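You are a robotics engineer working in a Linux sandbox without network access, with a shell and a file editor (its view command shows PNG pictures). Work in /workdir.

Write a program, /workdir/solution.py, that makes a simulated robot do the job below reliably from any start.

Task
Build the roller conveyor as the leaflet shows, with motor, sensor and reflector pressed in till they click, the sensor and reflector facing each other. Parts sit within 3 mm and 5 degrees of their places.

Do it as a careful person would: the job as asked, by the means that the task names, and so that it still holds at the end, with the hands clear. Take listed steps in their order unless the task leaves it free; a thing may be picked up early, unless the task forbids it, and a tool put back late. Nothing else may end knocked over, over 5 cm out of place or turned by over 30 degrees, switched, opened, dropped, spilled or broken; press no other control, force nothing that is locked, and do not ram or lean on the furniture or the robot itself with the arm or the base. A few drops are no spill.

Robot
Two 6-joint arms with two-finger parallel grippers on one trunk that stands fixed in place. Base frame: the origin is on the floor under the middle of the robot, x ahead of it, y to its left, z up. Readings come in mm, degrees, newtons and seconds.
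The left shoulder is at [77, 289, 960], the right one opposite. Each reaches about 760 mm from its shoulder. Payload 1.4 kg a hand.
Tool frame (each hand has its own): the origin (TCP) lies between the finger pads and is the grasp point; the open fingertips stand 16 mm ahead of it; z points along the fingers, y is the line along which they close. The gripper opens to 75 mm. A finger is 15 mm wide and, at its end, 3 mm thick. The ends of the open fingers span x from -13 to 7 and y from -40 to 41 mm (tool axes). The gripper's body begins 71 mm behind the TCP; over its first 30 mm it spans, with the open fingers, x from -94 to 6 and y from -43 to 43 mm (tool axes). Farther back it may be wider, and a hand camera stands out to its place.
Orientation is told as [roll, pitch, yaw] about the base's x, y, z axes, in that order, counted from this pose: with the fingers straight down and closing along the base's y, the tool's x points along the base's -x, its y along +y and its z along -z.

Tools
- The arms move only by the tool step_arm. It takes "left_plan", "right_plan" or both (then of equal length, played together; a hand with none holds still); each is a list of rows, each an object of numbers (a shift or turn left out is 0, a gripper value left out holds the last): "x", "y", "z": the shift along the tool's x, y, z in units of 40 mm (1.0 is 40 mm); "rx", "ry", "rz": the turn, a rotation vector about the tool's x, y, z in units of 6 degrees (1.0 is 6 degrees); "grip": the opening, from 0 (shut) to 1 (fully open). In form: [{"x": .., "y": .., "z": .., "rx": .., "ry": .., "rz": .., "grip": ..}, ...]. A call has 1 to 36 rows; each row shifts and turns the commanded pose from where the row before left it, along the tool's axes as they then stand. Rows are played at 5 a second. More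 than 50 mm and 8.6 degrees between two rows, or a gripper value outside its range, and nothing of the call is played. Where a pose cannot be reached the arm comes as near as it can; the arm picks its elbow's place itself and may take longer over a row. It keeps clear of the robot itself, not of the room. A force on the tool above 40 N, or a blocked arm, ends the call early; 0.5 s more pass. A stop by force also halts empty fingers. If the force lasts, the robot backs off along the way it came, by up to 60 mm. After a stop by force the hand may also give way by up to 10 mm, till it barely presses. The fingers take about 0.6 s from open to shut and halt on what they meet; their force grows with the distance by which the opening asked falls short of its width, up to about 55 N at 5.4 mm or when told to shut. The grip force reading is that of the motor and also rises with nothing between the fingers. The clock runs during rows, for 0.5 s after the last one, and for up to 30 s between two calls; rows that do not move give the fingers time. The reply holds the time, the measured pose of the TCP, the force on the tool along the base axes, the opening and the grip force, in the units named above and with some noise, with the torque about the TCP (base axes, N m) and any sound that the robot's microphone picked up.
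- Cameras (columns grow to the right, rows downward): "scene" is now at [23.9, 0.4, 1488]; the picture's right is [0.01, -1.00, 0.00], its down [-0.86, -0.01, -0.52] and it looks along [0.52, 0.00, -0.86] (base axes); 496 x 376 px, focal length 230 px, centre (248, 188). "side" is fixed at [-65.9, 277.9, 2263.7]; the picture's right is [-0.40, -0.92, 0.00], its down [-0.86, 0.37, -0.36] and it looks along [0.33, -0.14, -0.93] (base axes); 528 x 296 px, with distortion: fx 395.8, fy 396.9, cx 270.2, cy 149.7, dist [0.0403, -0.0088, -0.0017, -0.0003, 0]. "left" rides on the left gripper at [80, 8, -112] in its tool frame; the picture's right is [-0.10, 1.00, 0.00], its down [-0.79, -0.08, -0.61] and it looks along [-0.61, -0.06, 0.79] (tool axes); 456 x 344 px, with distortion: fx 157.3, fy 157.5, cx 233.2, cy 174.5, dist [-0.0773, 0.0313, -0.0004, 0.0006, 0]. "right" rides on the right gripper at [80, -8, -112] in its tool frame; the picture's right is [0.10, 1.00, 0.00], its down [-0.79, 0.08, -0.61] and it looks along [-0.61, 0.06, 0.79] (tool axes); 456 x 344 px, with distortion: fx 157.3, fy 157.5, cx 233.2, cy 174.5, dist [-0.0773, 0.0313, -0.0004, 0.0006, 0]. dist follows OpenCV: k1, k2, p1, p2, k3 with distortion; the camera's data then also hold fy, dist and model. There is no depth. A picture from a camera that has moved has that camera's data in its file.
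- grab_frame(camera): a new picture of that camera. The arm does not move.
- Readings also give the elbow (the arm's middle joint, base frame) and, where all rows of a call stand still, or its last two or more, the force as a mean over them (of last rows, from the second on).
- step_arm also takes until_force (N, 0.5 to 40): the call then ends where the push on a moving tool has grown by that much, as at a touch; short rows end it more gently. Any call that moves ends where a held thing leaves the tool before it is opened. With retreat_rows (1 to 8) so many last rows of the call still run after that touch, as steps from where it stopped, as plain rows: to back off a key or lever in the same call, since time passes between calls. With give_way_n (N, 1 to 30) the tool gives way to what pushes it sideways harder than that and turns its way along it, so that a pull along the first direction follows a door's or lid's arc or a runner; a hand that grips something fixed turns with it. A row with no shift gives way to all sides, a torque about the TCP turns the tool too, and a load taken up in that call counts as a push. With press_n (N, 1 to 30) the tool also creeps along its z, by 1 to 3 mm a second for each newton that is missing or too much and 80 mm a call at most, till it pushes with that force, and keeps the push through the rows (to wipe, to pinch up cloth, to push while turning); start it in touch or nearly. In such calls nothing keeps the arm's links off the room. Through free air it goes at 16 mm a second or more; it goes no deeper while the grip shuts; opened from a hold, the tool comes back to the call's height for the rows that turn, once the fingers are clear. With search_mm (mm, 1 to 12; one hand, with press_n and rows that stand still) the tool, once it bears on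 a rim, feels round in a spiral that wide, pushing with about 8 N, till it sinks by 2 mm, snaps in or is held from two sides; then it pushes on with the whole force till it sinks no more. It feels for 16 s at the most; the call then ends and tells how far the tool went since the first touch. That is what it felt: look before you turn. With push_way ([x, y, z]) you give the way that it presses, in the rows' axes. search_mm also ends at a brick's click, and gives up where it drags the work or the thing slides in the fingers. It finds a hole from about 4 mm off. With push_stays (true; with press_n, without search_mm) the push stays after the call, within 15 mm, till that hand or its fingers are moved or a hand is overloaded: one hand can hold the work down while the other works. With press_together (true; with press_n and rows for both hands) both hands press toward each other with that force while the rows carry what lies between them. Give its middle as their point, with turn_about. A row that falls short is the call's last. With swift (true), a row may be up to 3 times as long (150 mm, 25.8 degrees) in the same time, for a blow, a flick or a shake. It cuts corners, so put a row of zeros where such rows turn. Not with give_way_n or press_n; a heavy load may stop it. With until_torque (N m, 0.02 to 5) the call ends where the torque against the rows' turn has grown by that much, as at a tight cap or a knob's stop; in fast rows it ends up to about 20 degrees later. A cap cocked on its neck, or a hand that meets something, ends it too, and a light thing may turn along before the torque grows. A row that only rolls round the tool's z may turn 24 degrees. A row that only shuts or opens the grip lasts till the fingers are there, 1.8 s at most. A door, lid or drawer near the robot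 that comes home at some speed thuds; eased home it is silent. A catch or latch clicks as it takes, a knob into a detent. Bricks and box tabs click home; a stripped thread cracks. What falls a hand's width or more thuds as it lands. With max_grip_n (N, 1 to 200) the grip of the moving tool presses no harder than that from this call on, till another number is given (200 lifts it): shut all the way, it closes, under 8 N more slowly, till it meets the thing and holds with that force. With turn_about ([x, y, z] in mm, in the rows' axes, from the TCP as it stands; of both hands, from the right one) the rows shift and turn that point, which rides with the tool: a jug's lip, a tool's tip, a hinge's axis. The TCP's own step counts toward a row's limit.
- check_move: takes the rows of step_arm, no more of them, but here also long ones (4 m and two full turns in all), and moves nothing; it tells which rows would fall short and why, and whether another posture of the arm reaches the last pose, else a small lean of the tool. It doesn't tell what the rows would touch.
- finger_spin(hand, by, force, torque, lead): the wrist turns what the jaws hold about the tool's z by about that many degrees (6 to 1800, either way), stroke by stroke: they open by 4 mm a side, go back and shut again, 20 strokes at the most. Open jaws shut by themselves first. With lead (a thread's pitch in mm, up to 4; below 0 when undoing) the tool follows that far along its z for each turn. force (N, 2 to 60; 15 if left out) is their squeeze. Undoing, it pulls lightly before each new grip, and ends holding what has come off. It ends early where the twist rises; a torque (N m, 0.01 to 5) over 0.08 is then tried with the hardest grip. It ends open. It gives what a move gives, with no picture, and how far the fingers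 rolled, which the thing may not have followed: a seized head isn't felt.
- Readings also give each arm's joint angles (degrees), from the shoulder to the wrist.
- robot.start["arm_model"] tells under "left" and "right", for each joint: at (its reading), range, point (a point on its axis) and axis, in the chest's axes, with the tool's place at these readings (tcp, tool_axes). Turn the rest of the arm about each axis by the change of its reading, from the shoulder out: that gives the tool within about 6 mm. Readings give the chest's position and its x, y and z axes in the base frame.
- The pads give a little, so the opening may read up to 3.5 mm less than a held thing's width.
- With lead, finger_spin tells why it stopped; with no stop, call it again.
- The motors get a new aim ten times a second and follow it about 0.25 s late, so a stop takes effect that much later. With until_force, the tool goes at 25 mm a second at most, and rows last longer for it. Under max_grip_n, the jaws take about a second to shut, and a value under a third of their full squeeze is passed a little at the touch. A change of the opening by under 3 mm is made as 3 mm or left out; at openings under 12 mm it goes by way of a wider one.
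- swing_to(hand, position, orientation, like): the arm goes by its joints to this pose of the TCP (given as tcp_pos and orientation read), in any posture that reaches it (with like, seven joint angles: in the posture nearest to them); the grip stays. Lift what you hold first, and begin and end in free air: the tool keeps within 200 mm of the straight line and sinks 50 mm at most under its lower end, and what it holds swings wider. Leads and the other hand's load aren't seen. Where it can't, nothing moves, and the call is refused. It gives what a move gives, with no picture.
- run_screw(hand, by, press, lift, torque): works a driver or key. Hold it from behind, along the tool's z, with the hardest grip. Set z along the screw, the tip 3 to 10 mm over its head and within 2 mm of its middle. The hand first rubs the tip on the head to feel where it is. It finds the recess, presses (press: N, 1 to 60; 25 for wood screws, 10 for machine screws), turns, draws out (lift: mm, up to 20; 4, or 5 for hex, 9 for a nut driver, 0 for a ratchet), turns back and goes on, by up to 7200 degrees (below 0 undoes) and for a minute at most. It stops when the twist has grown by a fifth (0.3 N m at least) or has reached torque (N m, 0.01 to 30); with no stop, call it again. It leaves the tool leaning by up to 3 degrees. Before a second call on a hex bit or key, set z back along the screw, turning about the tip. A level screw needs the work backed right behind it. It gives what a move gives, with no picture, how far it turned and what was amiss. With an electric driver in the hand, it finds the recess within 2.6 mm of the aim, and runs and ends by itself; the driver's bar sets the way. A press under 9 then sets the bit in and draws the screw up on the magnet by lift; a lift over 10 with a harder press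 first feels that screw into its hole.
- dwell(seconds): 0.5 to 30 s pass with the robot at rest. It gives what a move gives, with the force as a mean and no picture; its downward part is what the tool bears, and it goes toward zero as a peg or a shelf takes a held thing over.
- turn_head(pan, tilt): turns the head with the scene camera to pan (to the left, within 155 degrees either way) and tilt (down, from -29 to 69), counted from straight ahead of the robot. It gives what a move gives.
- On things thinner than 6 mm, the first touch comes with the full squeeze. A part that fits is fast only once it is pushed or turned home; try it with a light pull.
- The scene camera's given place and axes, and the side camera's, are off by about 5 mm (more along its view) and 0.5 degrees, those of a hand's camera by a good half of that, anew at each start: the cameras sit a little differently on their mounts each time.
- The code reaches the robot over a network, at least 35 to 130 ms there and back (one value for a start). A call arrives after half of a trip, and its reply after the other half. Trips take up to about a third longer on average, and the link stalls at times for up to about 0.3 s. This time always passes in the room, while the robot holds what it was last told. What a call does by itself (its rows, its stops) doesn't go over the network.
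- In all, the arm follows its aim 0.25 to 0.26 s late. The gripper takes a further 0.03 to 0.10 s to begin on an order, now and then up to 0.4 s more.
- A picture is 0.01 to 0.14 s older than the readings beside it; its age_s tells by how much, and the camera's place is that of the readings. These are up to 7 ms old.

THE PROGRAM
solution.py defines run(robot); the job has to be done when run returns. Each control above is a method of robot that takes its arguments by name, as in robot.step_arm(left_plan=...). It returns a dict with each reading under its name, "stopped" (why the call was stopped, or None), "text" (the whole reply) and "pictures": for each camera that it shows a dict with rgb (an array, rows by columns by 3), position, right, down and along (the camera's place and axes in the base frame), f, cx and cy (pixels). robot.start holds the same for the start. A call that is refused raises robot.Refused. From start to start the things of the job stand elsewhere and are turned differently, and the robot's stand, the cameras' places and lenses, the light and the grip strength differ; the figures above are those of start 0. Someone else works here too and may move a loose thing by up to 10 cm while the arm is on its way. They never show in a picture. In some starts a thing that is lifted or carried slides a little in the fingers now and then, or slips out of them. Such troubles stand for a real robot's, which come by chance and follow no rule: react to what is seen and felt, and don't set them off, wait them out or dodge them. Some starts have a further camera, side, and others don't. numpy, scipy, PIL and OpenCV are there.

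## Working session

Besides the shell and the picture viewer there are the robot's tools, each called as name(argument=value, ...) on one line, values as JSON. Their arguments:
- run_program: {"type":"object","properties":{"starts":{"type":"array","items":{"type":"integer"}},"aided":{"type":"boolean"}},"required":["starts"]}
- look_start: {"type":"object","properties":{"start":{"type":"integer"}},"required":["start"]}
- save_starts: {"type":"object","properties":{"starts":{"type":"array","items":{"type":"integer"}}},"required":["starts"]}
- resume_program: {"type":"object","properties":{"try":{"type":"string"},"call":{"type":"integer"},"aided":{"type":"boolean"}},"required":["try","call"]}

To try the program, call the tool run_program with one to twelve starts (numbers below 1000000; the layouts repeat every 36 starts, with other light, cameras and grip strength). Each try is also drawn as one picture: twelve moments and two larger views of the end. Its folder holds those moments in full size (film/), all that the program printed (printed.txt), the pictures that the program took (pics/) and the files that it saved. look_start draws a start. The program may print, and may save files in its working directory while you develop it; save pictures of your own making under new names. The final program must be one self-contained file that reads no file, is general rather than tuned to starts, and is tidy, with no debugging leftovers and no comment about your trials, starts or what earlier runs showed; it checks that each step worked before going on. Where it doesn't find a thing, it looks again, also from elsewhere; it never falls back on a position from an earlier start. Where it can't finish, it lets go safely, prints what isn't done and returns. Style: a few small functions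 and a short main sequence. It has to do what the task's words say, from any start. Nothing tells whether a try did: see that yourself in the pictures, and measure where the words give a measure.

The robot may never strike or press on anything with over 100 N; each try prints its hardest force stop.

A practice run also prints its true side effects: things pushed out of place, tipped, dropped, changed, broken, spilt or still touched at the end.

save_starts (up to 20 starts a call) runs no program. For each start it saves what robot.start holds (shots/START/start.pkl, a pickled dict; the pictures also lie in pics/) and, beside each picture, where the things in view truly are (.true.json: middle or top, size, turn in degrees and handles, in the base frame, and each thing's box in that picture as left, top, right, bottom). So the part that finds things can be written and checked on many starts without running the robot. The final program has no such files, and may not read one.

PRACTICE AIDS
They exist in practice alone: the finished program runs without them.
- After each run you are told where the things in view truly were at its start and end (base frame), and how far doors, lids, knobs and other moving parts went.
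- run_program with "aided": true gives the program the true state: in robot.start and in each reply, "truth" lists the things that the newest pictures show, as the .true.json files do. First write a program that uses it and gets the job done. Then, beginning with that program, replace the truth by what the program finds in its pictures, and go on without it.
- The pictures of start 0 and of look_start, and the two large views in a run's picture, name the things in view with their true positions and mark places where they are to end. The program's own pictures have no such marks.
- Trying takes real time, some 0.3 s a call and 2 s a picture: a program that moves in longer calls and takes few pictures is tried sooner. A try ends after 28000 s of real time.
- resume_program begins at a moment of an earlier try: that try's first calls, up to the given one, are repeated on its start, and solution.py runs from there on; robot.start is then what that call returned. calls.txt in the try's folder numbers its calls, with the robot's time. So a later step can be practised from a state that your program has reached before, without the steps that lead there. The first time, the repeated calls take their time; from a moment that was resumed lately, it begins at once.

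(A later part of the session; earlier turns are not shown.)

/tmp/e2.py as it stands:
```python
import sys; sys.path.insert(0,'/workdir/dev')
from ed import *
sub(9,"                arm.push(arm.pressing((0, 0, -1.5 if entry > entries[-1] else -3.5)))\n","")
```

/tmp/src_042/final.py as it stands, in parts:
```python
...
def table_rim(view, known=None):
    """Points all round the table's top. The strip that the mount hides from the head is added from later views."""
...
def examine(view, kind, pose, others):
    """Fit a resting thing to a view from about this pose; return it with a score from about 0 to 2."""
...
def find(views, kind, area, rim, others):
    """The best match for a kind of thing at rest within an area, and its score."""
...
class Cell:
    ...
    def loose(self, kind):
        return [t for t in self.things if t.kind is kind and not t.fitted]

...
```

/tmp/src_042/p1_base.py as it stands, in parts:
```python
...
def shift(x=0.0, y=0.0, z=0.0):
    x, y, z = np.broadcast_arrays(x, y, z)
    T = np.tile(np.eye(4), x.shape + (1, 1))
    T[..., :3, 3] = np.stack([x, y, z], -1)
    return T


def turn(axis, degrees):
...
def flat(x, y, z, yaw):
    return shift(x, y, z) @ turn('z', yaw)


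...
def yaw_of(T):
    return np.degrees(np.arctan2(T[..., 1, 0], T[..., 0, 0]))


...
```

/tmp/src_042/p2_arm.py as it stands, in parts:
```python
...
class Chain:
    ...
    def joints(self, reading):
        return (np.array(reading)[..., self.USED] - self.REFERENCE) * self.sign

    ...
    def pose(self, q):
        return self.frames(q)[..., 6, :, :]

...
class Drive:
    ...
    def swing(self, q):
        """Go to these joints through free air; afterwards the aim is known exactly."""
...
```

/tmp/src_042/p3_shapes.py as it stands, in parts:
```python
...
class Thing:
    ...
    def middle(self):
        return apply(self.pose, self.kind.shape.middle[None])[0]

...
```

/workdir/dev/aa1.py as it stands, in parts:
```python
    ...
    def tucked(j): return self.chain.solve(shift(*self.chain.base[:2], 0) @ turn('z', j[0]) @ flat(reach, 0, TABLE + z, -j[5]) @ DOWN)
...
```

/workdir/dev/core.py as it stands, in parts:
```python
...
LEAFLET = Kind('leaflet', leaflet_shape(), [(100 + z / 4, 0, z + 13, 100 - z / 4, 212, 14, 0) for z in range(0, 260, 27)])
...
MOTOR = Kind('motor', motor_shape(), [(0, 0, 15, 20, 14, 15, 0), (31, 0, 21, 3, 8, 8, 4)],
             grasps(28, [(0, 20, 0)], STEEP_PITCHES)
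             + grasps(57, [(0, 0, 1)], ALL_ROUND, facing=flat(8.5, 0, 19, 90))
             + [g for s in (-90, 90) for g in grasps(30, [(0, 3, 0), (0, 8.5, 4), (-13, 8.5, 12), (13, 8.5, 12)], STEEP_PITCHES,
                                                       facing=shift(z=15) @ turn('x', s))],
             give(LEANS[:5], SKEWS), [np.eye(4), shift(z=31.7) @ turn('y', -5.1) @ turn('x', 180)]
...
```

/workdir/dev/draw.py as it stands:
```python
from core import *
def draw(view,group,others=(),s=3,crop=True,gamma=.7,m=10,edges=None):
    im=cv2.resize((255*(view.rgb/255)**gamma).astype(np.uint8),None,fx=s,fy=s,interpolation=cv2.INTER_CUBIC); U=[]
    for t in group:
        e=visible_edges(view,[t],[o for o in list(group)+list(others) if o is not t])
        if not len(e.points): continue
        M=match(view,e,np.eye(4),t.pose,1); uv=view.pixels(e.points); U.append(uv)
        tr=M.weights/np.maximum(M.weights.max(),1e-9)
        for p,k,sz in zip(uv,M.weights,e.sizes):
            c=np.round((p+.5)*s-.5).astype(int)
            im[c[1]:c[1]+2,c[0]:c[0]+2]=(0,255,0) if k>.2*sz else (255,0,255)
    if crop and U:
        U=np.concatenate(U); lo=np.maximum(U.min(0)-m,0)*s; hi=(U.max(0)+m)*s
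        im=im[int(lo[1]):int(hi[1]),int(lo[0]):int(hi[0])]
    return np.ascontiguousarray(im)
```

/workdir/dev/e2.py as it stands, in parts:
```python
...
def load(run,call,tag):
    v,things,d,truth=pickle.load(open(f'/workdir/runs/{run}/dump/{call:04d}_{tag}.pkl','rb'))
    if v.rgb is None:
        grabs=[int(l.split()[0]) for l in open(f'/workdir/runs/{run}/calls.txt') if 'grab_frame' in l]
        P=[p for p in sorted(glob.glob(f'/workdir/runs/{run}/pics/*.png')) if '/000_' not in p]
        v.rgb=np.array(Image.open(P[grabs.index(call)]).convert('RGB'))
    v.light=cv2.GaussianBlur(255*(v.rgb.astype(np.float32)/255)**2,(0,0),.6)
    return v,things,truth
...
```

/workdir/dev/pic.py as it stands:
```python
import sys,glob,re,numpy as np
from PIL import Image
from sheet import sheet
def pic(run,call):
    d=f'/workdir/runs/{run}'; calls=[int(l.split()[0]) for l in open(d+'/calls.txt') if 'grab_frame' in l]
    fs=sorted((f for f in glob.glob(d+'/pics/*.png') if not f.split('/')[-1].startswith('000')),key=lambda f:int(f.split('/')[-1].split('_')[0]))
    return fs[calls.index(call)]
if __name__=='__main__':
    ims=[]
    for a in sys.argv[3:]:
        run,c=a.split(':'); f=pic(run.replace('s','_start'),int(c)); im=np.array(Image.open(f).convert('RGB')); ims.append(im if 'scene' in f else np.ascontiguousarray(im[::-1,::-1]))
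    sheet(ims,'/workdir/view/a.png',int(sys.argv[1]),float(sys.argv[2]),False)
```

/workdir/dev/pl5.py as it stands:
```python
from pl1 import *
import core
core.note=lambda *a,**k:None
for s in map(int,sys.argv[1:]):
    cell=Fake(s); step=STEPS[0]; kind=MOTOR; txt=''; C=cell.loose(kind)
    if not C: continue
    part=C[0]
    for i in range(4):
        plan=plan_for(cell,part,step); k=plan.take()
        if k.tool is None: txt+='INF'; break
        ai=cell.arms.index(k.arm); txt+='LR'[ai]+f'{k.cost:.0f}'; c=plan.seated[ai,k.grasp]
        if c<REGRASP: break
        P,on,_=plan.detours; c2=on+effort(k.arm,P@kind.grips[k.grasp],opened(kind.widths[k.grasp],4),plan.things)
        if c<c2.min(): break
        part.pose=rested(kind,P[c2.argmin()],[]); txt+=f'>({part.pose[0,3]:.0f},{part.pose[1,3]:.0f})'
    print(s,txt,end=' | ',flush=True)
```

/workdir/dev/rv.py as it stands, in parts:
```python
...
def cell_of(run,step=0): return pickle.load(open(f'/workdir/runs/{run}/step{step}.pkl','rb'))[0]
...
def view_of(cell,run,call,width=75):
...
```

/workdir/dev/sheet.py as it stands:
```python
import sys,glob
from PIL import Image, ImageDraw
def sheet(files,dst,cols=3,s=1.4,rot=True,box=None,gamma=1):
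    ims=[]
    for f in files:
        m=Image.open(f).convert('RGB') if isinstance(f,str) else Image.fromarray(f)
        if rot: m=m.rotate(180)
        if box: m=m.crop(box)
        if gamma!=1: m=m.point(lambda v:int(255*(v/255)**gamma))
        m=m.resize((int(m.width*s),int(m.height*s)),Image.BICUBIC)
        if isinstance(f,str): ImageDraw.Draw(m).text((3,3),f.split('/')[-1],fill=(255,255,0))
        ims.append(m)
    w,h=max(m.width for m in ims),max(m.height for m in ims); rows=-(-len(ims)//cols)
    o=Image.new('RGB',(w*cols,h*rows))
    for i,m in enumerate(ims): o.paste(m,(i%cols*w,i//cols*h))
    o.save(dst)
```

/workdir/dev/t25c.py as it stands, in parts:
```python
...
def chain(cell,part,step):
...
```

```bash
cd /workdir/dev; ./E <<'EOF'
sub(6,'''    def tucked(self, joints):
        T = shift(*self.chain.base[:2], 0) @ turn('z', joints[0]) @ flat(340, 0, TABLE + 250, joints[5] * -1) @ DOWN
''','''    def tucked(self, joints, reach):
        T = shift(*self.chain.base[:2], 0) @ turn('z', joints[0]) @ flat(reach, 0, TABLE + 250, -joints[5]) @ DOWN
''')
sub(6,'''        options = [(height, ()) for height in (0, 90, 140, 190, 250)] + [(250, tucks) for tucks in ((0,), (1,), (0, 1))]
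''','''        options = [(height, (), 0) for height in (0, 90, 140, 190, 250)]
        options += [(250, tucks, reach) for reach in (340, 260) for tucks in ((0,), (1,), (0, 1))]
''')
sub(6,"for height, tucks in options:","for height, tucks, reach in options:")
sub(6,"self.tucked((self.joints, goal)[i]) for","self.tucked((self.joints, goal)[i], reach) for")
sub(6,"np.array([(0, 0, z, 55.0) for z in (90, 180, 264)])","np.array([(0, 0, 90, 55.0), (0, 0, 180, 55), (0, 0, 264, 68)])")
sub(2,'''                self.lost = True
                self.swing(self.q + max(0, -62 - self.q[2]) * np.array([0, -0.5, 1, -0.5, 0, 0]))
''','''                self.back_off(part)
''')
sub(2,'''    def play(self, aims''','''    def back_off(self, path):
        """Go back a little on a path where the robot would not go on, and unbend a straight elbow."""
        apart = np.abs(path - self.q).max(1)
        q = next((q for q in path[apart.argmin()::-1] if np.abs(q - self.q).max() > 5), self.q)
        self.lost = True
        self.swing(q + max(0, -62 - q[2]) * np.array([0, -0.5, 1, -0.5, 0, 0]))

    def play(self, aims''')
sub(8,'''        """Park every arm but this one."""
        for other in self.arms:
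''','''        """Park every arm but this one. One may block the other, so the order changes with each mishap."""
        for other in self.arms[::(-1) ** self.mishaps]:
''')
EOF
cd ../runs; f(){ awk -v a=$2 -v b=$3 '$1>=a && $1<=b' 042_start$1/notes.txt | grep -vE "nudge|twins|refresh [^$4]|view " | cut -c1-200; }; f 167 125 160 m; echo; f 171 190 206 z
```

```text
126 316s close 0 0.67 106.66 [0.4 0.5 0.9 0.0 0.3 -0.2]
126 316s close 0 0.69 334.66 [-0.7 0.9 0.7 0.1 0.2 -0.2]
127 318s gripped 64.00 57 [-0.5 1.1 -0.4 -0.1 0.2 -0.1]
129 321s gripped 64.00 57 [-0.9 1.3 0.5 0.0 0.4 -0.0]
133 327s gripped 64.00 57 [-0.4 -0.2 -6.0 -0.5 0.3 -0.4]
137 332s TROUBLE the motor is not in the fingers as it should be
144 346s follow 1.23 0.46 off [7.9 -4.9 -0.3]
147 353s spot [437.6 -231.2 745.3] cradle 1
149 361s refresh motor 1.00 1.02 9.73 off [6.1 -3.1 -2.5]
149 361s room [21.09] [motor]
149 361s take motor 21.09 right 215 60.00
152 381s refresh motor 1.00 1.06 6.42 off [7.0 -8.8 -1.5]
154 384s close 30 0.85 98.88 [0.4 -0.0 -0.9 -0.2 0.1 0.4]
154 384s close 30 0.85 191.69 [0.4 -0.0 -0.7 -0.2 0.0 0.2]
156 386s close 0 0.81 105.21 [-0.3 0.4 0.8 -0.1 0.1 -0.1]
156 386s close 0 0.81 297.90 [-0.5 0.1 0.6 -0.2 0.0 -0.1]
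157 388s gripped 29.50 30 [-0.7 0.2 0.9 -0.0 0.2 0.1]
158 390s EVENT step_arm [stopped in row 7 (right hand): the held thing left the tool; the commanded pose is now the measured one]
158 390s TROUBLE the right arm was held up

191 448s bed [-4.9 -4.8 8.4 -6.3 5.6 0.5] true [-76.1 4.7 23.8] err [-1.0 0.5 0.7]
193 449s bed [3.9 -5.3 15.0 -6.4 3.6 0.4] true [-75.3 13.7 30.8] err [-1.4 -0.3 0.6]
195 451s bed [-6.9 -4.4 7.5 -6.2 5.8 -0.0] true [-77.1 2.7 22.8] err [-0.3 0.6 0.7]
197 452s bed [7.1 -5.1 21.4 -6.5 2.6 -0.1] true [-76.3 16.7 36.8] err [-0.5 -0.3 1.2]
199 454s bed [-5.4 -4.5 6.7 -6.5 6.3 -0.0] true [-78.1 4.6 21.8] err [0.7 0.3 0.9]
201 456s bed [4.5 -4.9 15.8 -6.7 3.9 -0.1] true [-77.3 13.7 30.8] err [0.3 0.5 1.4]
201 456s aimed [-6.1 0.2 -5.2 0.1 1.3 -0.0] [0.5 -0.0 1.0] 7
202 457s dipped 4.60 [-2.8 -4.6 3.1 -6.6 5.7 -0.1]
203 459s slid 1 [1.2 -0.4 3.1 -6.7 5.7 0.0]
204 460s EVENT step_arm [stopped in row 5 (left hand): the force on the tool passed its limit at 40 N (the readings are from after the stop); the commanded pose is now the measured one]
204 460s TROUBLE the left arm was held up
```

```bash
cd /workdir/runs; f(){ awk -v a=$2 -v b=$3 '$1>=a && $1<=b' 042_start$1/notes.txt | grep -vE "twins|refresh [^$4]|view " | cut -c1-170; }; f 171 178 190 z; awk '$1>=184 && $1<=204' 042_start171/trace.txt | grep -E "^[0-9]+ l " | cut -c1-105; grep -E "^(186|188|190|192|194) " 042_start171/notes.txt | grep nudge | cut -c1-170
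```

```text
179 426s load 0.68 0 [-0.4 -0.2 -0.1 0.1 -0.1 0.0] 27.50
180 432s watch 5.13 322.65 77.74
184 442s bed [-3.2 0.9 48.9 -0.2 -0.0 0.3] true [-80.1 3.6 67.8] err [-0.9 1.7 -1.8]
185 442s load 0.58 0 [1.5 0.1 -2.2 -0.0 -0.2 0.0] 27.50
185 442s both [-4.6 1.0 51.1 -0.1 -0.2 0.2] true [-80.1 3.6 67.8] err [-1.0 0.2 0.4]
185 442s easiest [-1.4 2.9 2.3 1.0]
187 445s bed [-4.7 -3.2 8.5 -6.0 5.6 0.0] true [-77.1 5.7 23.8] err [-1.4 -0.2 0.8]
188 446s nudge [1.8 -1.5 0.8] [-0.1 -0.1 -0.0] [0.00 -0.29 -0.53 0.00 -0.40 0.00]
189 446s bed [5.0 -5.0 15.5 -6.4 3.3 -0.1] true [-76.3 14.7 30.8] err [-0.6 -0.2 1.2]
190 448s nudge [-5.2 0.2 -0.5] [0.0 0.5 -0.0] [0.00 -0.24 1.39 0.00 0.00 0.26]
186 l 13 q -5.43 67.54 -45.29 -22.41 -4.61 5.78 lag 0.40 0.96 0.44 -0.47 -0.75 -0.21 bias 0.09 0.09 -0.27
188 l 2 q -5.43 66.76 -46.44 -22.73 -4.88 5.88 lag 0.03 -1.20 -0.25 0.27 -0.72 0.03 bias 0.03 -0.16 -0.27
190 l 5 q -5.43 67.25 -45.24 -22.34 -4.79 6.37 lag 0.03 -2.16 0.88 -0.33 -0.12 0.35 bias 0.03 0.03 0.02 0
192 l 2 q -5.43 66.55 -45.88 -22.91 -4.89 6.22 lag 0.03 -1.17 -0.56 0.65 0.04 -0.70 bias 0.03 -0.06 0.08 
194 l 5 q -5.43 66.78 -43.98 -22.88 -4.82 5.76 lag 0.03 -1.80 0.04 0.06 -0.06 -0.33 bias 0.03 0.09 0.11 0
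196 l 3 q -5.43 66.26 -46.83 -22.53 -4.81 5.80 lag 0.03 -0.93 0.56 -0.03 -0.06 -0.06 bias 0.03 0.09 -0.20
198 l 7 q -5.43 70.10 -49.62 -19.98 -5.27 5.54 lag 0.03 0.48 1.52 -0.56 -0.28 -0.36 bias 0.03 0.28 0.38 0
200 l 2 q -5.43 69.27 -51.33 -19.85 -5.14 5.62 lag 0.03 -1.49 1.03 0.02 0.03 0.60 bias 0.03 -0.24 0.54 0.
202 l 5 q -5.43 70.46 -50.23 -20.23 -5.12 5.60 lag 0.03 2.18 0.16 0.36 0.12 0.09 bias 0.03 -0.14 1.02 0.1
203 l 5 q -4.90 72.47 -54.25 -18.18 -5.12 5.15 lag 0.83 1.86 1.04 -0.90 1.98 -0.74 bias 0.03 -0.14 1.02 0
204 l 5 q -4.57 73.84 -55.70 -19.32 -5.43 4.01 lag 1.47 1.89 -0.29 1.62 3.45 -0.39 bias 0.03 -0.14 1.02 0
188 446s nudge [1.8 -1.5 0.8] [-0.1 -0.1 -0.0] [0.00 -0.29 -0.53 0.00 -0.40 0.00]
190 448s nudge [-5.2 0.2 -0.5] [0.0 0.5 -0.0] [0.00 -0.24 1.39 0.00 0.00 0.26]
192 449s nudge [2.0 0.0 0.8] [-0.1 -0.1 -0.2] [0.00 -0.32 -0.54 0.00 0.00 -0.35]
194 451s nudge [-4.2 0.6 -0.4] [0.0 0.4 -0.2] [0.00 -0.18 1.13 0.00 0.00 -0.26]
```

```bash
cd /workdir/runs; f(){ awk -v a=$2 -v b=$3 '$1>=a && $1<=b' 042_start$1/notes.txt | grep -E "take|gripped|TROUBLE|EVENT|room|detour|refresh $4|load|follow|watch|true |slots" | grep -v " bed " | cut -c1-210; }; f 169 540 640 steel; echo; f 170 225 300 zz;  f 170 565 580 zz; echo; f 173 100 140 zz; echo; f 174 108 145 zz
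```

```text
542 1006s check True 0.60 0 [-0.5 -0.0 -2.3 -0.6 -2.0 0.4] true [40.2 -1.7 44.7] err [-0.6 1.4 -2.0]
548 1023s slots 1.72 [-1.38 -0.98 -0.91 -1.33] true [-1.75 -1.47 -2.16 -1.67] dist 206
551 1030s refresh steel roller 1.00 0.60 4.02 off [233.3 135.8 -44.6]
551 1030s room [13.60] [steel roller]
551 1030s take steel roller 13.60 left 40 46.00
553 1044s refresh steel roller 0.71 0.44 1.84 off [232.6 134.2 -45.1]
554 1047s TROUBLE something is in the way to the steel roller
563 1063s follow 1.07 0.33 off [4.3 -7.0 -0.4]
573 1090s refresh steel roller 1.00 0.45 22.58 off [253.0 135.0 -44.8]
573 1090s room [16.43] [steel roller]
573 1090s take steel roller 16.43 left 100 46.00
575 1104s refresh steel roller 1.00 0.48 11.55 off [263.7 136.3 -45.1]
582 1113s TROUBLE the steel roller is not where it was
591 1129s follow 1.07 0.31 off [4.3 -7.0 -0.4]
599 1150s refresh steel roller 1.00 0.55 20.54 off [283.9 130.3 -44.6]
599 1150s room [61.99] [steel roller]
599 1150s take steel roller 61.99 left 100 50.00
601 1164s refresh steel roller 1.00 0.46 6.13 off [285.5 126.1 -44.7]
604 1169s TROUBLE something is in the way to the steel roller
613 1185s follow 1.07 0.33 off [4.3 -7.0 -0.4]
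632 1221s refresh steel roller 1.00 0.90 2.52 off [2.3 -9.6 -0.5]
635 1226s refresh steel roller 0.97 0.69 3.67 off [1.4 -10.5 1.3]
635 1226s room [1.16] [steel roller]
635 1226s take steel roller 1.16 right 4 42.00
638 1231s refresh steel roller 1.00 0.80 2.34 off [2.0 -10.2 0.0]

227 526s load 0.63 0 [0.5 0.4 -2.2 0.1 -2.5 0.2] 5.70
227 526s both [0.1 0.4 2.2 -0.2 0.7 -0.1] true [1.1 57.8 34.7] err [-0.6 0.3 2.3]
232 532s check True 0.70 0 [0.2 1.2 1.3 1.0 0.8 -0.1] true [1.1 57.8 34.7] err [-0.4 0.4 1.6]
238 552s room [3.99] [side frame]
238 552s take side frame 3.99 left 47 36.00
250 572s gripped 5.70 6.00 [-0.7 -0.2 -0.0 -0.3 -0.3 -0.5]
251 574s EVENT step_arm [stopped in row 7 (left hand): the held thing left the tool; the commanded pose is now the measured one]
251 574s TROUBLE the left arm was held up
259 587s follow 1.04 0.39 off [6.1 -3.6 1.4]
281 652s room [1.23] [side frame]
281 652s take side frame 1.23 left 47 26.00
289 666s gripped 5.70 6.00 [-0.3 0.1 1.2 0.2 -0.3 -0.0]
291 668s load 0.84 0 [-0.1 -0.0 0.2 -0.1 -0.0 0.0] 5.70
292 672s EVENT step_arm [stopped in row 12 (left hand): the held thing left the tool; the commanded pose is now the measured one]
292 672s TROUBLE the left arm was held up
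297 680s follow 1.04 0.36 off [6.1 -3.6 1.5]
576 1248s TROUBLE the right arm does not reach

109 259s gripped 64.00 57 [-0.7 -0.1 0.0 -0.4 -0.0 0.2]
111 262s gripped 64.00 57 [-0.3 0.2 0.3 -0.3 -0.1 0.1]
115 267s gripped 64.00 57 [0.1 -0.4 -4.5 -0.5 -0.2 0.2]
119 271s TROUBLE the motor is not in the fingers as it should be
127 286s follow 1.25 0.40 off [0.4 0.7 -0.4]
135 307s room [21.43] [motor]
135 307s take motor 21.43 left 217 40.00

116 316s gripped 33.30 30 [0.7 -1.3 -0.2 0.1 -0.3 0.2]
118 319s gripped 33.30 30 [0.7 -0.0 -0.9 0.3 -0.3 0.1]
123 325s gripped 32.20 30 [-0.1 1.0 -5.2 0.3 -0.1 0.0]
127 330s TROUBLE the motor is not in the fingers as it should be
136 347s follow 1.19 0.12 off [-7.6 -4.4 0.1]
142 362s room [33.20] [motor]
142 362s take motor 33.20 left 246 58.00
```

```bash
cd /workdir/runs; for f in 0[234]*_start*/notes.txt; do awk -v f=${f%/notes.txt} '/ take motor/{g=$(NF-1); o=$NF} /gripped .* 57 /{if(!s[g]++)print f,$1,"grasp",g,"open",o,"w",$4}' $f; done | awk '{print $1":"$2,$4,$6,$8}' | tr '\n' ';' | cut -c1-2500; cd ../dev; python pic.py 2 1.5 042s169:551 042s169:553 042s173:108 042s167:126
```

```text
021_start0:63 37 67.00 55.40;022_start0:56 25 75.00 55.40;022_start0:79 85 75.00 55.40;022_start14:52 25 75.00 58.30;022_start14:76 85 75.00 55.50;022_start3:57 85 75.00 55.60;022_start5:65 85 75.00 58.30;022_start7:60 85 75.00 55.40;023_start0:82 33 75.00 55.40;023_start0:105 80 75.00 55.40;023_start14:51 25 75.00 58.50;023_start14:75 85 75.00 55.50;023_start3:57 85 75.00 55.40;023_start7:60 85 75.00 55.40;024_start1:56 87 75.00 55.40;024_start10:87 85 75.00 55.40;024_start11:54 32 75.00 55.40;024_start12:86 32 75.00 55.50;024_start14:58 25 75.00 60.00;024_start2:51 85 75.00 55.40;024_start5:87 33 67.00 55.50;024_start6:73 33 75.00 55.40;024_start7:60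 85 75.00 55.40;024_start8:77 85 75.00 55.70;024_start9:73 33 75.00 55.50;026_start1:83 91 75.00 58.40;026_start11:72 39 75.00 55.80;026_start14:73 31 75.00 58.30;026_start14:96 38 75.00 55.30;026_start15:73 91 75.00 55.40;026_start2:75 92 75.00 55.40;026_start23:77 98 75.00 58.00;026_start23:100 91 75.00 55.40;026_start4:82 91 75.00 55.70;026_start6:97 39 75.00 55.40;026_start7:76 91 75.00 55.40;026_start8:101 91 75.00 55.40;026_start9:100 40 75.00 55.50;028_start1:72 93 75.00 55.40;028_start11:72 38 75.00 55.40;028_start13:105 91 75.00 55.50;028_start14:72 31 75.00 58.30;028_start14:93 39 75.00 55.50;028_start16:81 39 75.00 55.40;028_start17:106 38 75.00 55.20;028_start27:99 91 75.00 55.40;028_start31:93 91 75.00 55.30;028_start31:147 43 75.00 55.30;028_start4:77 91 75.00 55.40;028_start7:75 91 75.00 55.40;028_start8:99 91 75.00 55.40;028_start9:103 39 75.00 55.50;029_start1:102 91 75.00 58.30;029_start14:104 31 75.00 58.30;029_start14:127 39 75.00 55.50;029_start18:106 91 75.00 55.20;029_start19:106 91 75.00 58.00;029_start20:110 91 75.00 55.40;029_start21:132 39 75.00 55.40;029_start22:116 39 75.00 55.40;029_start27:138 91 75.00 55.40;029_start4:108 91 75.00 55.40;029_start7:105 91 75.00 55.40;029_start9:145 39 75.00 55.50;030_start13:131 91 75.00 55.50;030_start25:102 91 75.00 56.10;030_start26:123 39 75.00 55.40;030_start28:145 39 75.00 55.40;030_start29:104 38 75.00 55.40;030_start30:147 38 75.00 55.40;030_start32:111 38 75.00 55.40;030_start33:108 92 75.00 55.50;030_start7:105 91 75.00 55.40;032_start36:111 31 75.00 55.40;032_start36:137 91 75.00 55.40;032_start36:194 60 67.00 55.40;032_start36:218 78 75.00 55.40;032_start37:135 92 75.00 55.50;032_start38:104 91 75.00 55.50;032_start39:108 91 75.00 55.50;032_start41:146 91 75.00 60.20;032_start41:195 39 75.00 55.50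;032_start46:133 91 75.00 55.30;032_s
```

View /workdir/view/a.png

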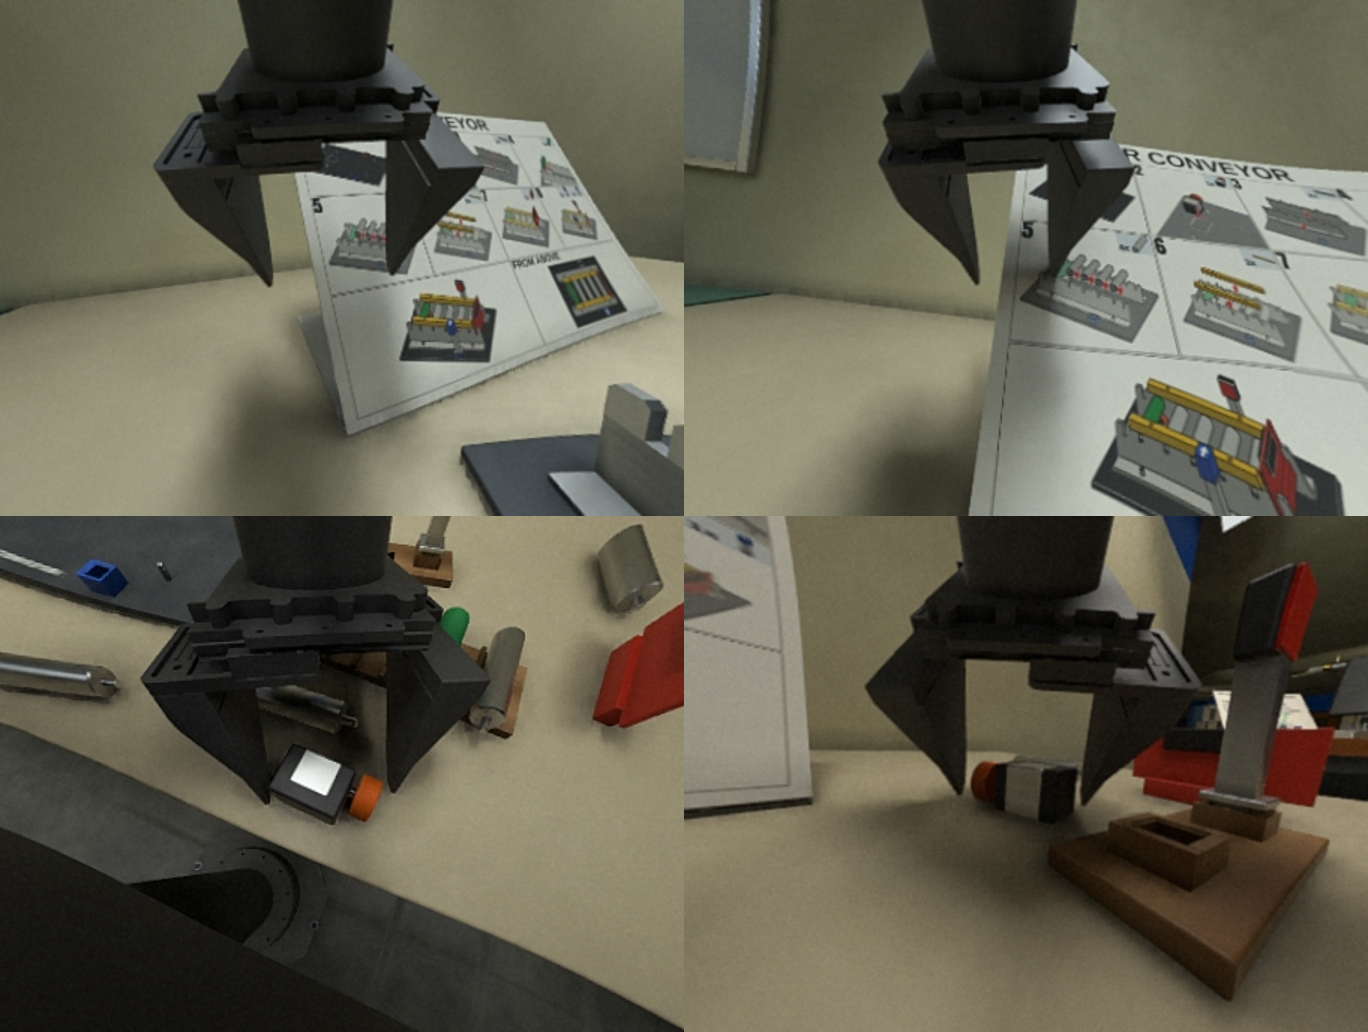

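```bash
cd /workdir/dev; cat rv.py; grep -E "find (leaflet|steel)|spot" ../runs/042_start169/notes.txt | head -24 | cut -c1-120; cat > lf1.py <<'EOF'
from harness import *
from rv import *
from draw import draw
from sheet import sheet
core.note=lambda *a,**k:None
run='042_start169'
cell,i,n=pickle.load(open(f'../runs/{run}/step7.pkl','rb'))
lf=next(t for t in cell.things if t.kind is LEAFLET); print(lf.pose[:3,3],yaw_of(lf.pose),[(t.middle.round(),round(t.score,2)) for t in cell.loose(ROLLER)])
ims=[]
for c in (4,551,553):
    v=view_of(cell,run,c); im=draw(v,[lf]+cell.loose(ROLLER),s=2,crop=False); ims.append(im if c==4 else np.ascontiguousarray(im[::-1,::-1]))
sheet(ims,'/workdir/view/a.png',2,0.75,False)
EOF
python lf1.py
```

```text
from e2 import *
import json,core,sys
core.note=lambda *a,**k:None
from pic import pic
def cell_of(run,step=0): return pickle.load(open(f'/workdir/runs/{run}/step{step}.pkl','rb'))[0]
def picture(run,call):
    f=pic(run,call); d=json.load(open(f[:-4]+'.json')); d['rgb']=np.array(Image.open(f).convert('RGB')); return f.split('_')[-1][:-4],d
class Mock:
    def __init__(s,name,p): s.p={'pictures':{name:p}}
    def grab_frame(s,camera): return s.p
def view_of(cell,run,call,width=75):
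    name,p=picture(run,call)
    if name=='scene':
        v=View(p); balance(v,table_colour([v])); return v
    arm=next(a for a in cell.arms if a.side==name); arm.robot=Mock(name,p); arm.width=width
    q=arm.model.solve(camera_pose(p)@inv(arm.mount)); arm.reading=q; arm.q=q; arm.accept=lambda q:None
    arm.partner.q=arm.partner.model.solve(arm.partner.rest_pose())
    return cell.look(arm)
4 4s find leaflet 0.50 0.61 [754.2 -84.7 873.0]
4 4s find steel roller 0.80 0.87 [348.8 -436.9 751.1] off [1.8 -6.9 0.1]
4 4s find steel roller 0.80 0.99 [602.3 -446.9 751.5] off [3.3 -8.9 0.5]
4 4s find steel roller 0.80 0.84 [307.2 -304.6 751.1] off [6.2 -6.6 0.1]
4 4s find steel roller 0.80 0.57 [789.4 189.0 751.0] off [204.4 578.0 -0.0]
4 4s find steel roller 0.65 0.57 [789.4 189.0 751.0] off [204.4 578.0 -0.0]
66 138s find steel roller 0.80 0.56 [789.6 189.0 751.0] off [204.6 578.0 -0.0]
66 138s find steel roller 0.65 0.56 [789.6 189.0 751.0] off [204.6 578.0 -0.0]
69 143s spot [321.6 409.7 747.8] guide rail 1
69 143s find steel roller 0.70 0.69 [715.5 166.1 751.1] off [130.5 555.1 0.1]
69 143s find steel roller 0.70 0.58 [726.3 176.4 751.1] off [141.3 565.4 0.1]
69 143s find steel roller 0.55 0.58 [726.3 176.4 751.1] off [141.3 565.4 0.1]
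72 150s spot [617.1 369.1 775.1] side frame 1
75 155s spot [730.3 171.7 751.2] steel roller 1
80 168s spot [524.9 -214.2 798.4] sensor 1
83 173s spot [406.0 -245.9 743.4] cradle 1
86 177s spot [305.6 -305.3 750.2] steel roller 1
89 182s spot [666.3 -297.6 752.2] motor 1
92 186s spot [601.7 -447.0 750.6] steel roller 1
216 467s spot [405.6 -245.5 743.9] cradle 1
565 1070s spot [522.4 -247.3 743.7] stand 1
568 1076s spot [405.5 -245.9 743.7] cradle 1
594 1135s spot [405.5 -245.9 743.5] cradle 1
626 1209s find steel roller 0.80 0.97 [589.2 -397.5 751.2] off [4.2 -8.5 0.2]
[685.4093242  -90.26480874 741.26552387] 5.586713547988533 [(array([727., 173., 751.]), np.float64(0.63))]
```

View /workdir/view/a.png

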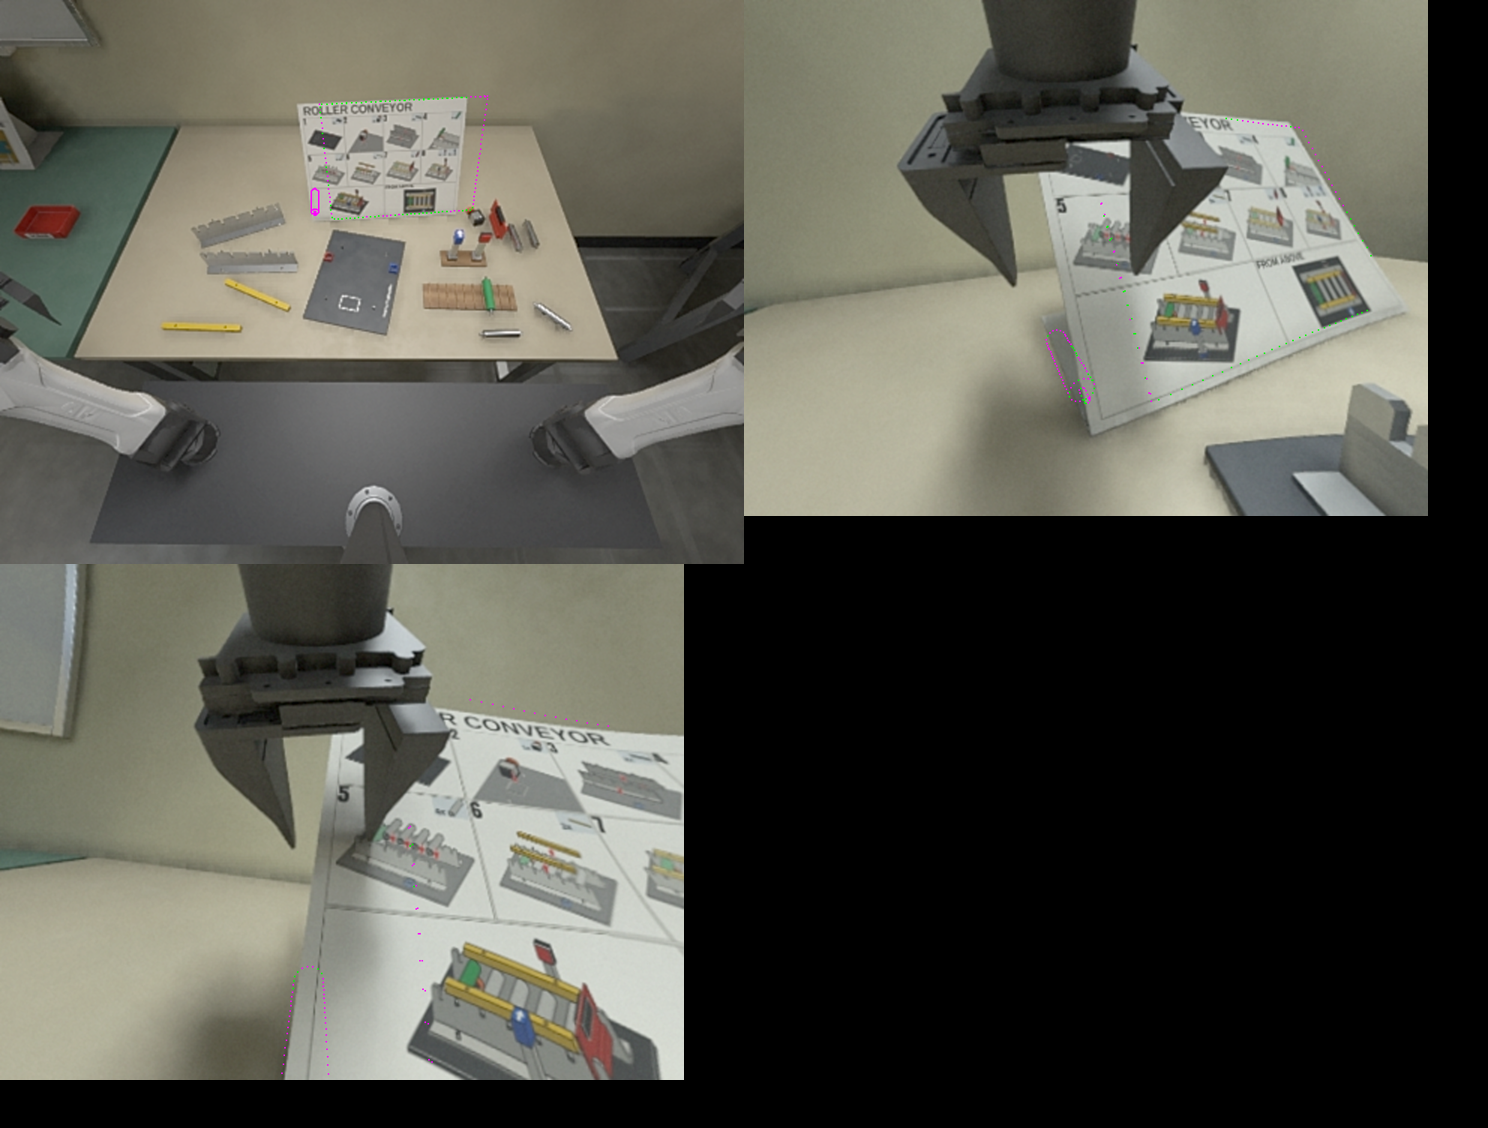

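```bash
cd /workdir/dev; grep -h "find leaflet" ../runs/0[34]*/notes.txt | awk '{printf "%s ",$6}' | fold -w 200; echo; cat > lf2.py <<'EOF'
from rv import *
import glob,time
for d in sorted(glob.glob('../runs/042_start*')+glob.glob('../runs/036_start*')+glob.glob('../runs/035_start*')):
    run=d.split('/')[-1]; cell=cell_of(run); v=view_of(cell,run,4); rim=table_rim(v); others=[cell.things[0],cell.bed]
    t,s=find([v],LEAFLET,WORK_AREA,rim,others)
    opts=[examine(v,LEAFLET,t.pose@shift(x,y),others) for y in range(-80,81,20) for x in (0,-12)]
    t2,s2=max(opts,key=lambda o:o[1]); print(run[-3:],f'{s:.2f}>{s2:.2f}',(inv(t.pose)@t2.pose)[:2,3].round(),end='; ',flush=True)
EOF
timeout 550 python lf2.py; sed -n 1,142p ../src/p5_vision.py | sed -n '75,142p'
```

```text
1.06 1.00 1.01 0.82 0.82 1.01 1.00 1.06 0.96 0.89 0.92 0.93 1.06 1.04 0.96 0.98 0.94 1.02 1.07 1.02 1.03 1.04 0.83 0.72 1.05 1.05 0.78 0.77 0.77 0.85 0.98 0.96 0.99 0.88 1.09 1.06 0.97 1.07 0.81 0.71 
0.96 1.05 1.01 0.76 0.78 1.03 1.01 1.01 0.86 1.01 1.00 0.87 1.03 0.90 1.02 0.85 0.95 0.98 1.00 1.02 0.98 1.01 1.00 1.03 0.61 0.86 1.04 0.69 0.75 1.00 0.85 1.00 0.92 
112 0.97>0.98 [2. 1.]; 114 1.07>1.08 [ 0. -1.]; 117 0.81>1.05 [ 6. -7.]; 122 0.71>0.95 [13. -8.]; 123 0.96>0.97 [-1. -1.]; 125 1.05>1.06 [ 1. -0.]; 128 1.01>1.01 [-0. -0.]; 129 0.76>0.85 [4. 7.]; 130 0.78>0.92 [5. 5.]; 131 1.03>1.05 [0. 1.]; 134 1.01>1.02 [-0. -1.]; 138 1.01>1.00 [-0. -0.]; 112 0.86>0.90 [-1. -2.]; 134 1.01>1.02 [ 1. -1.]; 138 1.00>1.01 [-1. -1.]; 144 0.87>0.99 [-4. -5.]; 145 1.03>1.04 [ 1. -0.]; 147 0.90>0.97 [  4. -10.]; 149 1.02>1.02 [0. 0.]; 150 0.85>0.87 [ 3. -5.]; 151 0.95>0.96 [-1.  1.]; 152 0.98>0.99 [-1.  1.]; 154 1.00>1.00 [-4. -1.]; 155 1.02>1.03 [-2. -1.]; 166 1.01>1.01 [ 0. -1.]; 167 1.00>1.00 [0. 1.]; 168 1.03>1.04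 [-2.  0.]; 169 0.61>0.99 [-3. 54.]; 170 0.86>0.86 [-1.  1.]; 171 1.04>1.05 [-0.  1.]; 172 0.69>0.96 [-3. 17.]; 173 0.75>0.87 [ 6. 10.]; 174 1.00>1.00 [0. 0.]; 175 0.85>0.91 [-3. -3.]; 176 1.00>1.00 [-0.  1.]; 177 0.92>0.93 [-0. -1.];         shown = np.where(shape.smooth, a * b < 0, (a > 0) | (b > 0))
        rows.append(np.c_[apply(thing.pose, shape.points), shape.tangents @ thing.pose[:3, :3].T, shape.lengths,
                          np.where((a * b < 0) | shape.drawn, 1, 0.3)][shown])
    rows = np.concatenate(rows)
    rows = rows[unhidden(view, rows[:, :3], [*group, *others])]
    return Edges(rows[:, :3], rows[:, 3:6], rows[:, 6], rows[:, 7])


def nearest_edge(view, pixels, normals, blur):
    """How far along each normal the likeliest edge lies, and how far to trust it."""
    steps = np.arange(-int(2.5 * blur + 2), int(2.5 * blur + 2) + 0.1, 0.5)
    lines, aside = pixels[:, None] + steps[:, None] * normals[:, None], normals[:, None, ::-1] * [-1.2, 1.2]
    light = sum(sample(view.light, lines + k * aside) for k in (-1, 0, 1)) / 3
    slope = norm(light[:, 2:] - light[:, :-2], axis=2) / 1.73
    a, b, c = slope[:, :-2], slope[:, 1:-1], slope[:, 2:]
    peak = (b > a) & (b >= c)
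    offsets = steps[2:-2] + 0.25 * peak * (c - a) / np.maximum(2 * b - a - c, 1e-6)
    contrast = b / (2 * light[:, 2:-2].mean(2) + 12.5)
    trust = peak * contrast ** 2 / (contrast ** 2 + 0.035 ** 2) * np.exp(-0.5 * (offsets / blur) ** 2)
    rank = trust * np.sqrt(contrast)
    best = np.arange(len(rank)), rank.argmax(1)
    return offsets[best], trust[best] * rank[best] / (rank.sum(1) + 1e-9)


Match = namedtuple('Match', 'slopes offsets weights size')


def match(view, edges, motion, frame, blur):
    """Compare edge points, moved by a motion, with the picture. Slopes are pixels per twist of the moved frame."""
    if not len(edges.points):
        return Match(np.zeros((0, 6)), np.zeros(0), np.zeros(0), 0.0)
    local, frame = apply(inv(frame), edges.points), motion @ frame
    pixels = view.pixels(apply(frame, local + 0.1 * np.eye(4)[:, None, 1:]))
    pixels, slopes = pixels[0], np.moveaxis(pixels[1:] - pixels[0], 0, -1) * 10
    along = (slopes @ (edges.tangents @ (inv(motion) @ frame)[:3, :3])[..., None])[..., 0]
    scale = norm(along, axis=1) + 1e-9
    normals = along[:, ::-1] * [1, -1] / scale[:, None]
    offsets, trust = nearest_edge(view, pixels, normals, blur)
    across, sizes = (normals[:, None] @ slopes)[:, 0], edges.sizes * np.minimum(scale * edges.lengths / 3, 1.5)
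    return Match(np.c_[across, np.cross(local, across)], offsets, trust * sizes, sizes.sum())


Fit = namedtuple('Fit', 'motion quality size information')
COARSE, FINE = (5, 5, 3.5, 3.5, 2.5, 2, 1.4, 1, 1), (2, 1.4, 1.4, 1, 1, 1)


def doubt(view, frame):
    """The covariance that remains however many edges one view matches: mostly of the distance."""
    sight = np.r_[(inv(frame) @ view.pose)[:3, 3], 0, 0, 0]
    return np.diag(np.repeat([0.3, 0.017], 3) ** 2) + np.outer(sight, sight) * 0.02 ** 2


def fit(views, group, frame, leeway, blurs=FINE, others=(), edges=None, wary=False):
    """The motion that lays a group of things onto their edges in the views.

    The leeway tells how far, in mm and degrees along the axes of the frame, the group is likely to be off."""
    prior, state = np.diag(1 / (np.array(leeway) * np.repeat([1, np.pi / 180], 3)) ** 2), np.eye(4)
    edges = edges or [visible_edges(view, group, others) for view in views]
    for blur in blurs:
        matches = [match(view, e, frame @ state @ inv(frame), frame, blur) for view, e in zip(views, edges)]
        information, pull = np.zeros((6, 6)), -prior @ untwist(state)
        for view, m in zip(views, matches):
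            weighted = m.slopes.T * m.weights / blur ** 2
            weighted = np.linalg.solve(np.eye(6) + wary * weighted @ m.slopes @ doubt(view, frame), weighted)
            information, pull = information + weighted @ m.slopes, pull + weighted @ m.offsets
        state = state @ twist(np.linalg.solve(information + prior, pull))
    size = sum(m.size for m in matches)
    return Fit(frame @ state @ inv(frame), sum(m.weights.sum() for m in matches) / (size + 1e-9), size, information)
```

```bash
cd /workdir/dev; ./E <<'EOF'
sub(3,'''LEAFLET.twins, MOTOR.twins = [np.eye(4)], [shift(z=15) @ turn('x', a) @ shift(z=-15) for a in (0, 90, 180, 270)]
''','''LEAFLET.twins = [shift(x, y) for x in (0, -12, 10) for y in sorted(range(-80, 81, 20), key=abs)]
MOTOR.twins = [shift(z=15) @ turn('x', a) @ shift(z=-15) for a in (0, 90, 180, 270)]
''')
sub(3,"# turns after which it looks much the same","# moves after which it looks much the same")
sub(4,'''            cost = later + drawbacks + extra + penalty
''','''            cost = later + drawbacks + extra + penalty + (kind.widths > 50) * (skew / 9) ** 2      # a long part jams askew
''')
EOF
sed -i 's/    opts=.*/    opts=[(t,s)]/; s/f.{s:.2f}>{s2:.2f}.,(inv(t.pose)@t2.pose)\[:2,3\].round()/round(s,2)/' lf2.py; timeout 280 python lf2.py & timeout 570 python pl5.py $(seq 0 35) ; wait
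```

```text
112 0.98; 114 1.08; 117 1.05; 122 0.96; 123 0.97; 125 1.06; 128 1.01; 129 0.87; 130 0.97; 131 1.06; 134 1.02; 138 1.01; 112 0.95; 134 1.03; 138 1.01; 144 0.99; 145 1.05; 147 0.98; 149 1.03; 150 0.87; 151 0.97; 152 0.99; 154 1.0; 155 1.03; 166 1.01; 167 1.0; 168 1.04; 169 0.99; 170 0.95; 171 1.06; 172 0.96; 173 0.95; 174 1.0; 0 R20>(450,-209)R4 | 175 1.0; 176 1.03; 177 0.93; 1 R20>(525,-100)L10>(500,279)L0 | 2 R19>(275,50)R11>(322,-123)L0 | 3 L12>(554,432)L0 | 4 L18>(400,400)L10>(322,23)L0 | 5 R24>(550,-25)R13>(350,-129)R0 | 6 L14>(525,116)L0 | 7 L10>(323,372)L0 | 8 R11>(327,303)L0 | 9 R18>(425,-375)R11>(302,303)L0 | 10 R17>(350,-25)R10>(328,-23)L0 | 11 R13>(304,-18)L0 | 12 R25>(325,-25)L10>(352,547)L0 | 13 L16>(500,275)L10>(475,279)L0 | 14 R35>(375,-50)L9 | 15 R17>(375,-200)R10>(325,-129)R0 | 16 R15>(350,-116)R1 | 17 R36>(350,-350)R10>(327,253)L0 | 18 L21>(325,-75)L14>(450,-109)L1 | 19 R26>(325,-350)R12>(277,128)L0 | 20 R22>(550,-100)L12>(471,268)L0 | 21 R24>(327,-53)L1 | 22 L17>(325,550)L10>(325,246)L0 | 23 R33>(325,-175)L10>(325,129)L0 | 24 R8>(425,0)L0 | 25 R20>(325,-100)L10>(427,522)L0 | 26 L12>(500,271)L0 | 
```

```bash
cd /workdir; mkdir -p /tmp/src_043 && cp src/*.py dev/final.py /tmp/src_043/
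```

```text
(no output)
```

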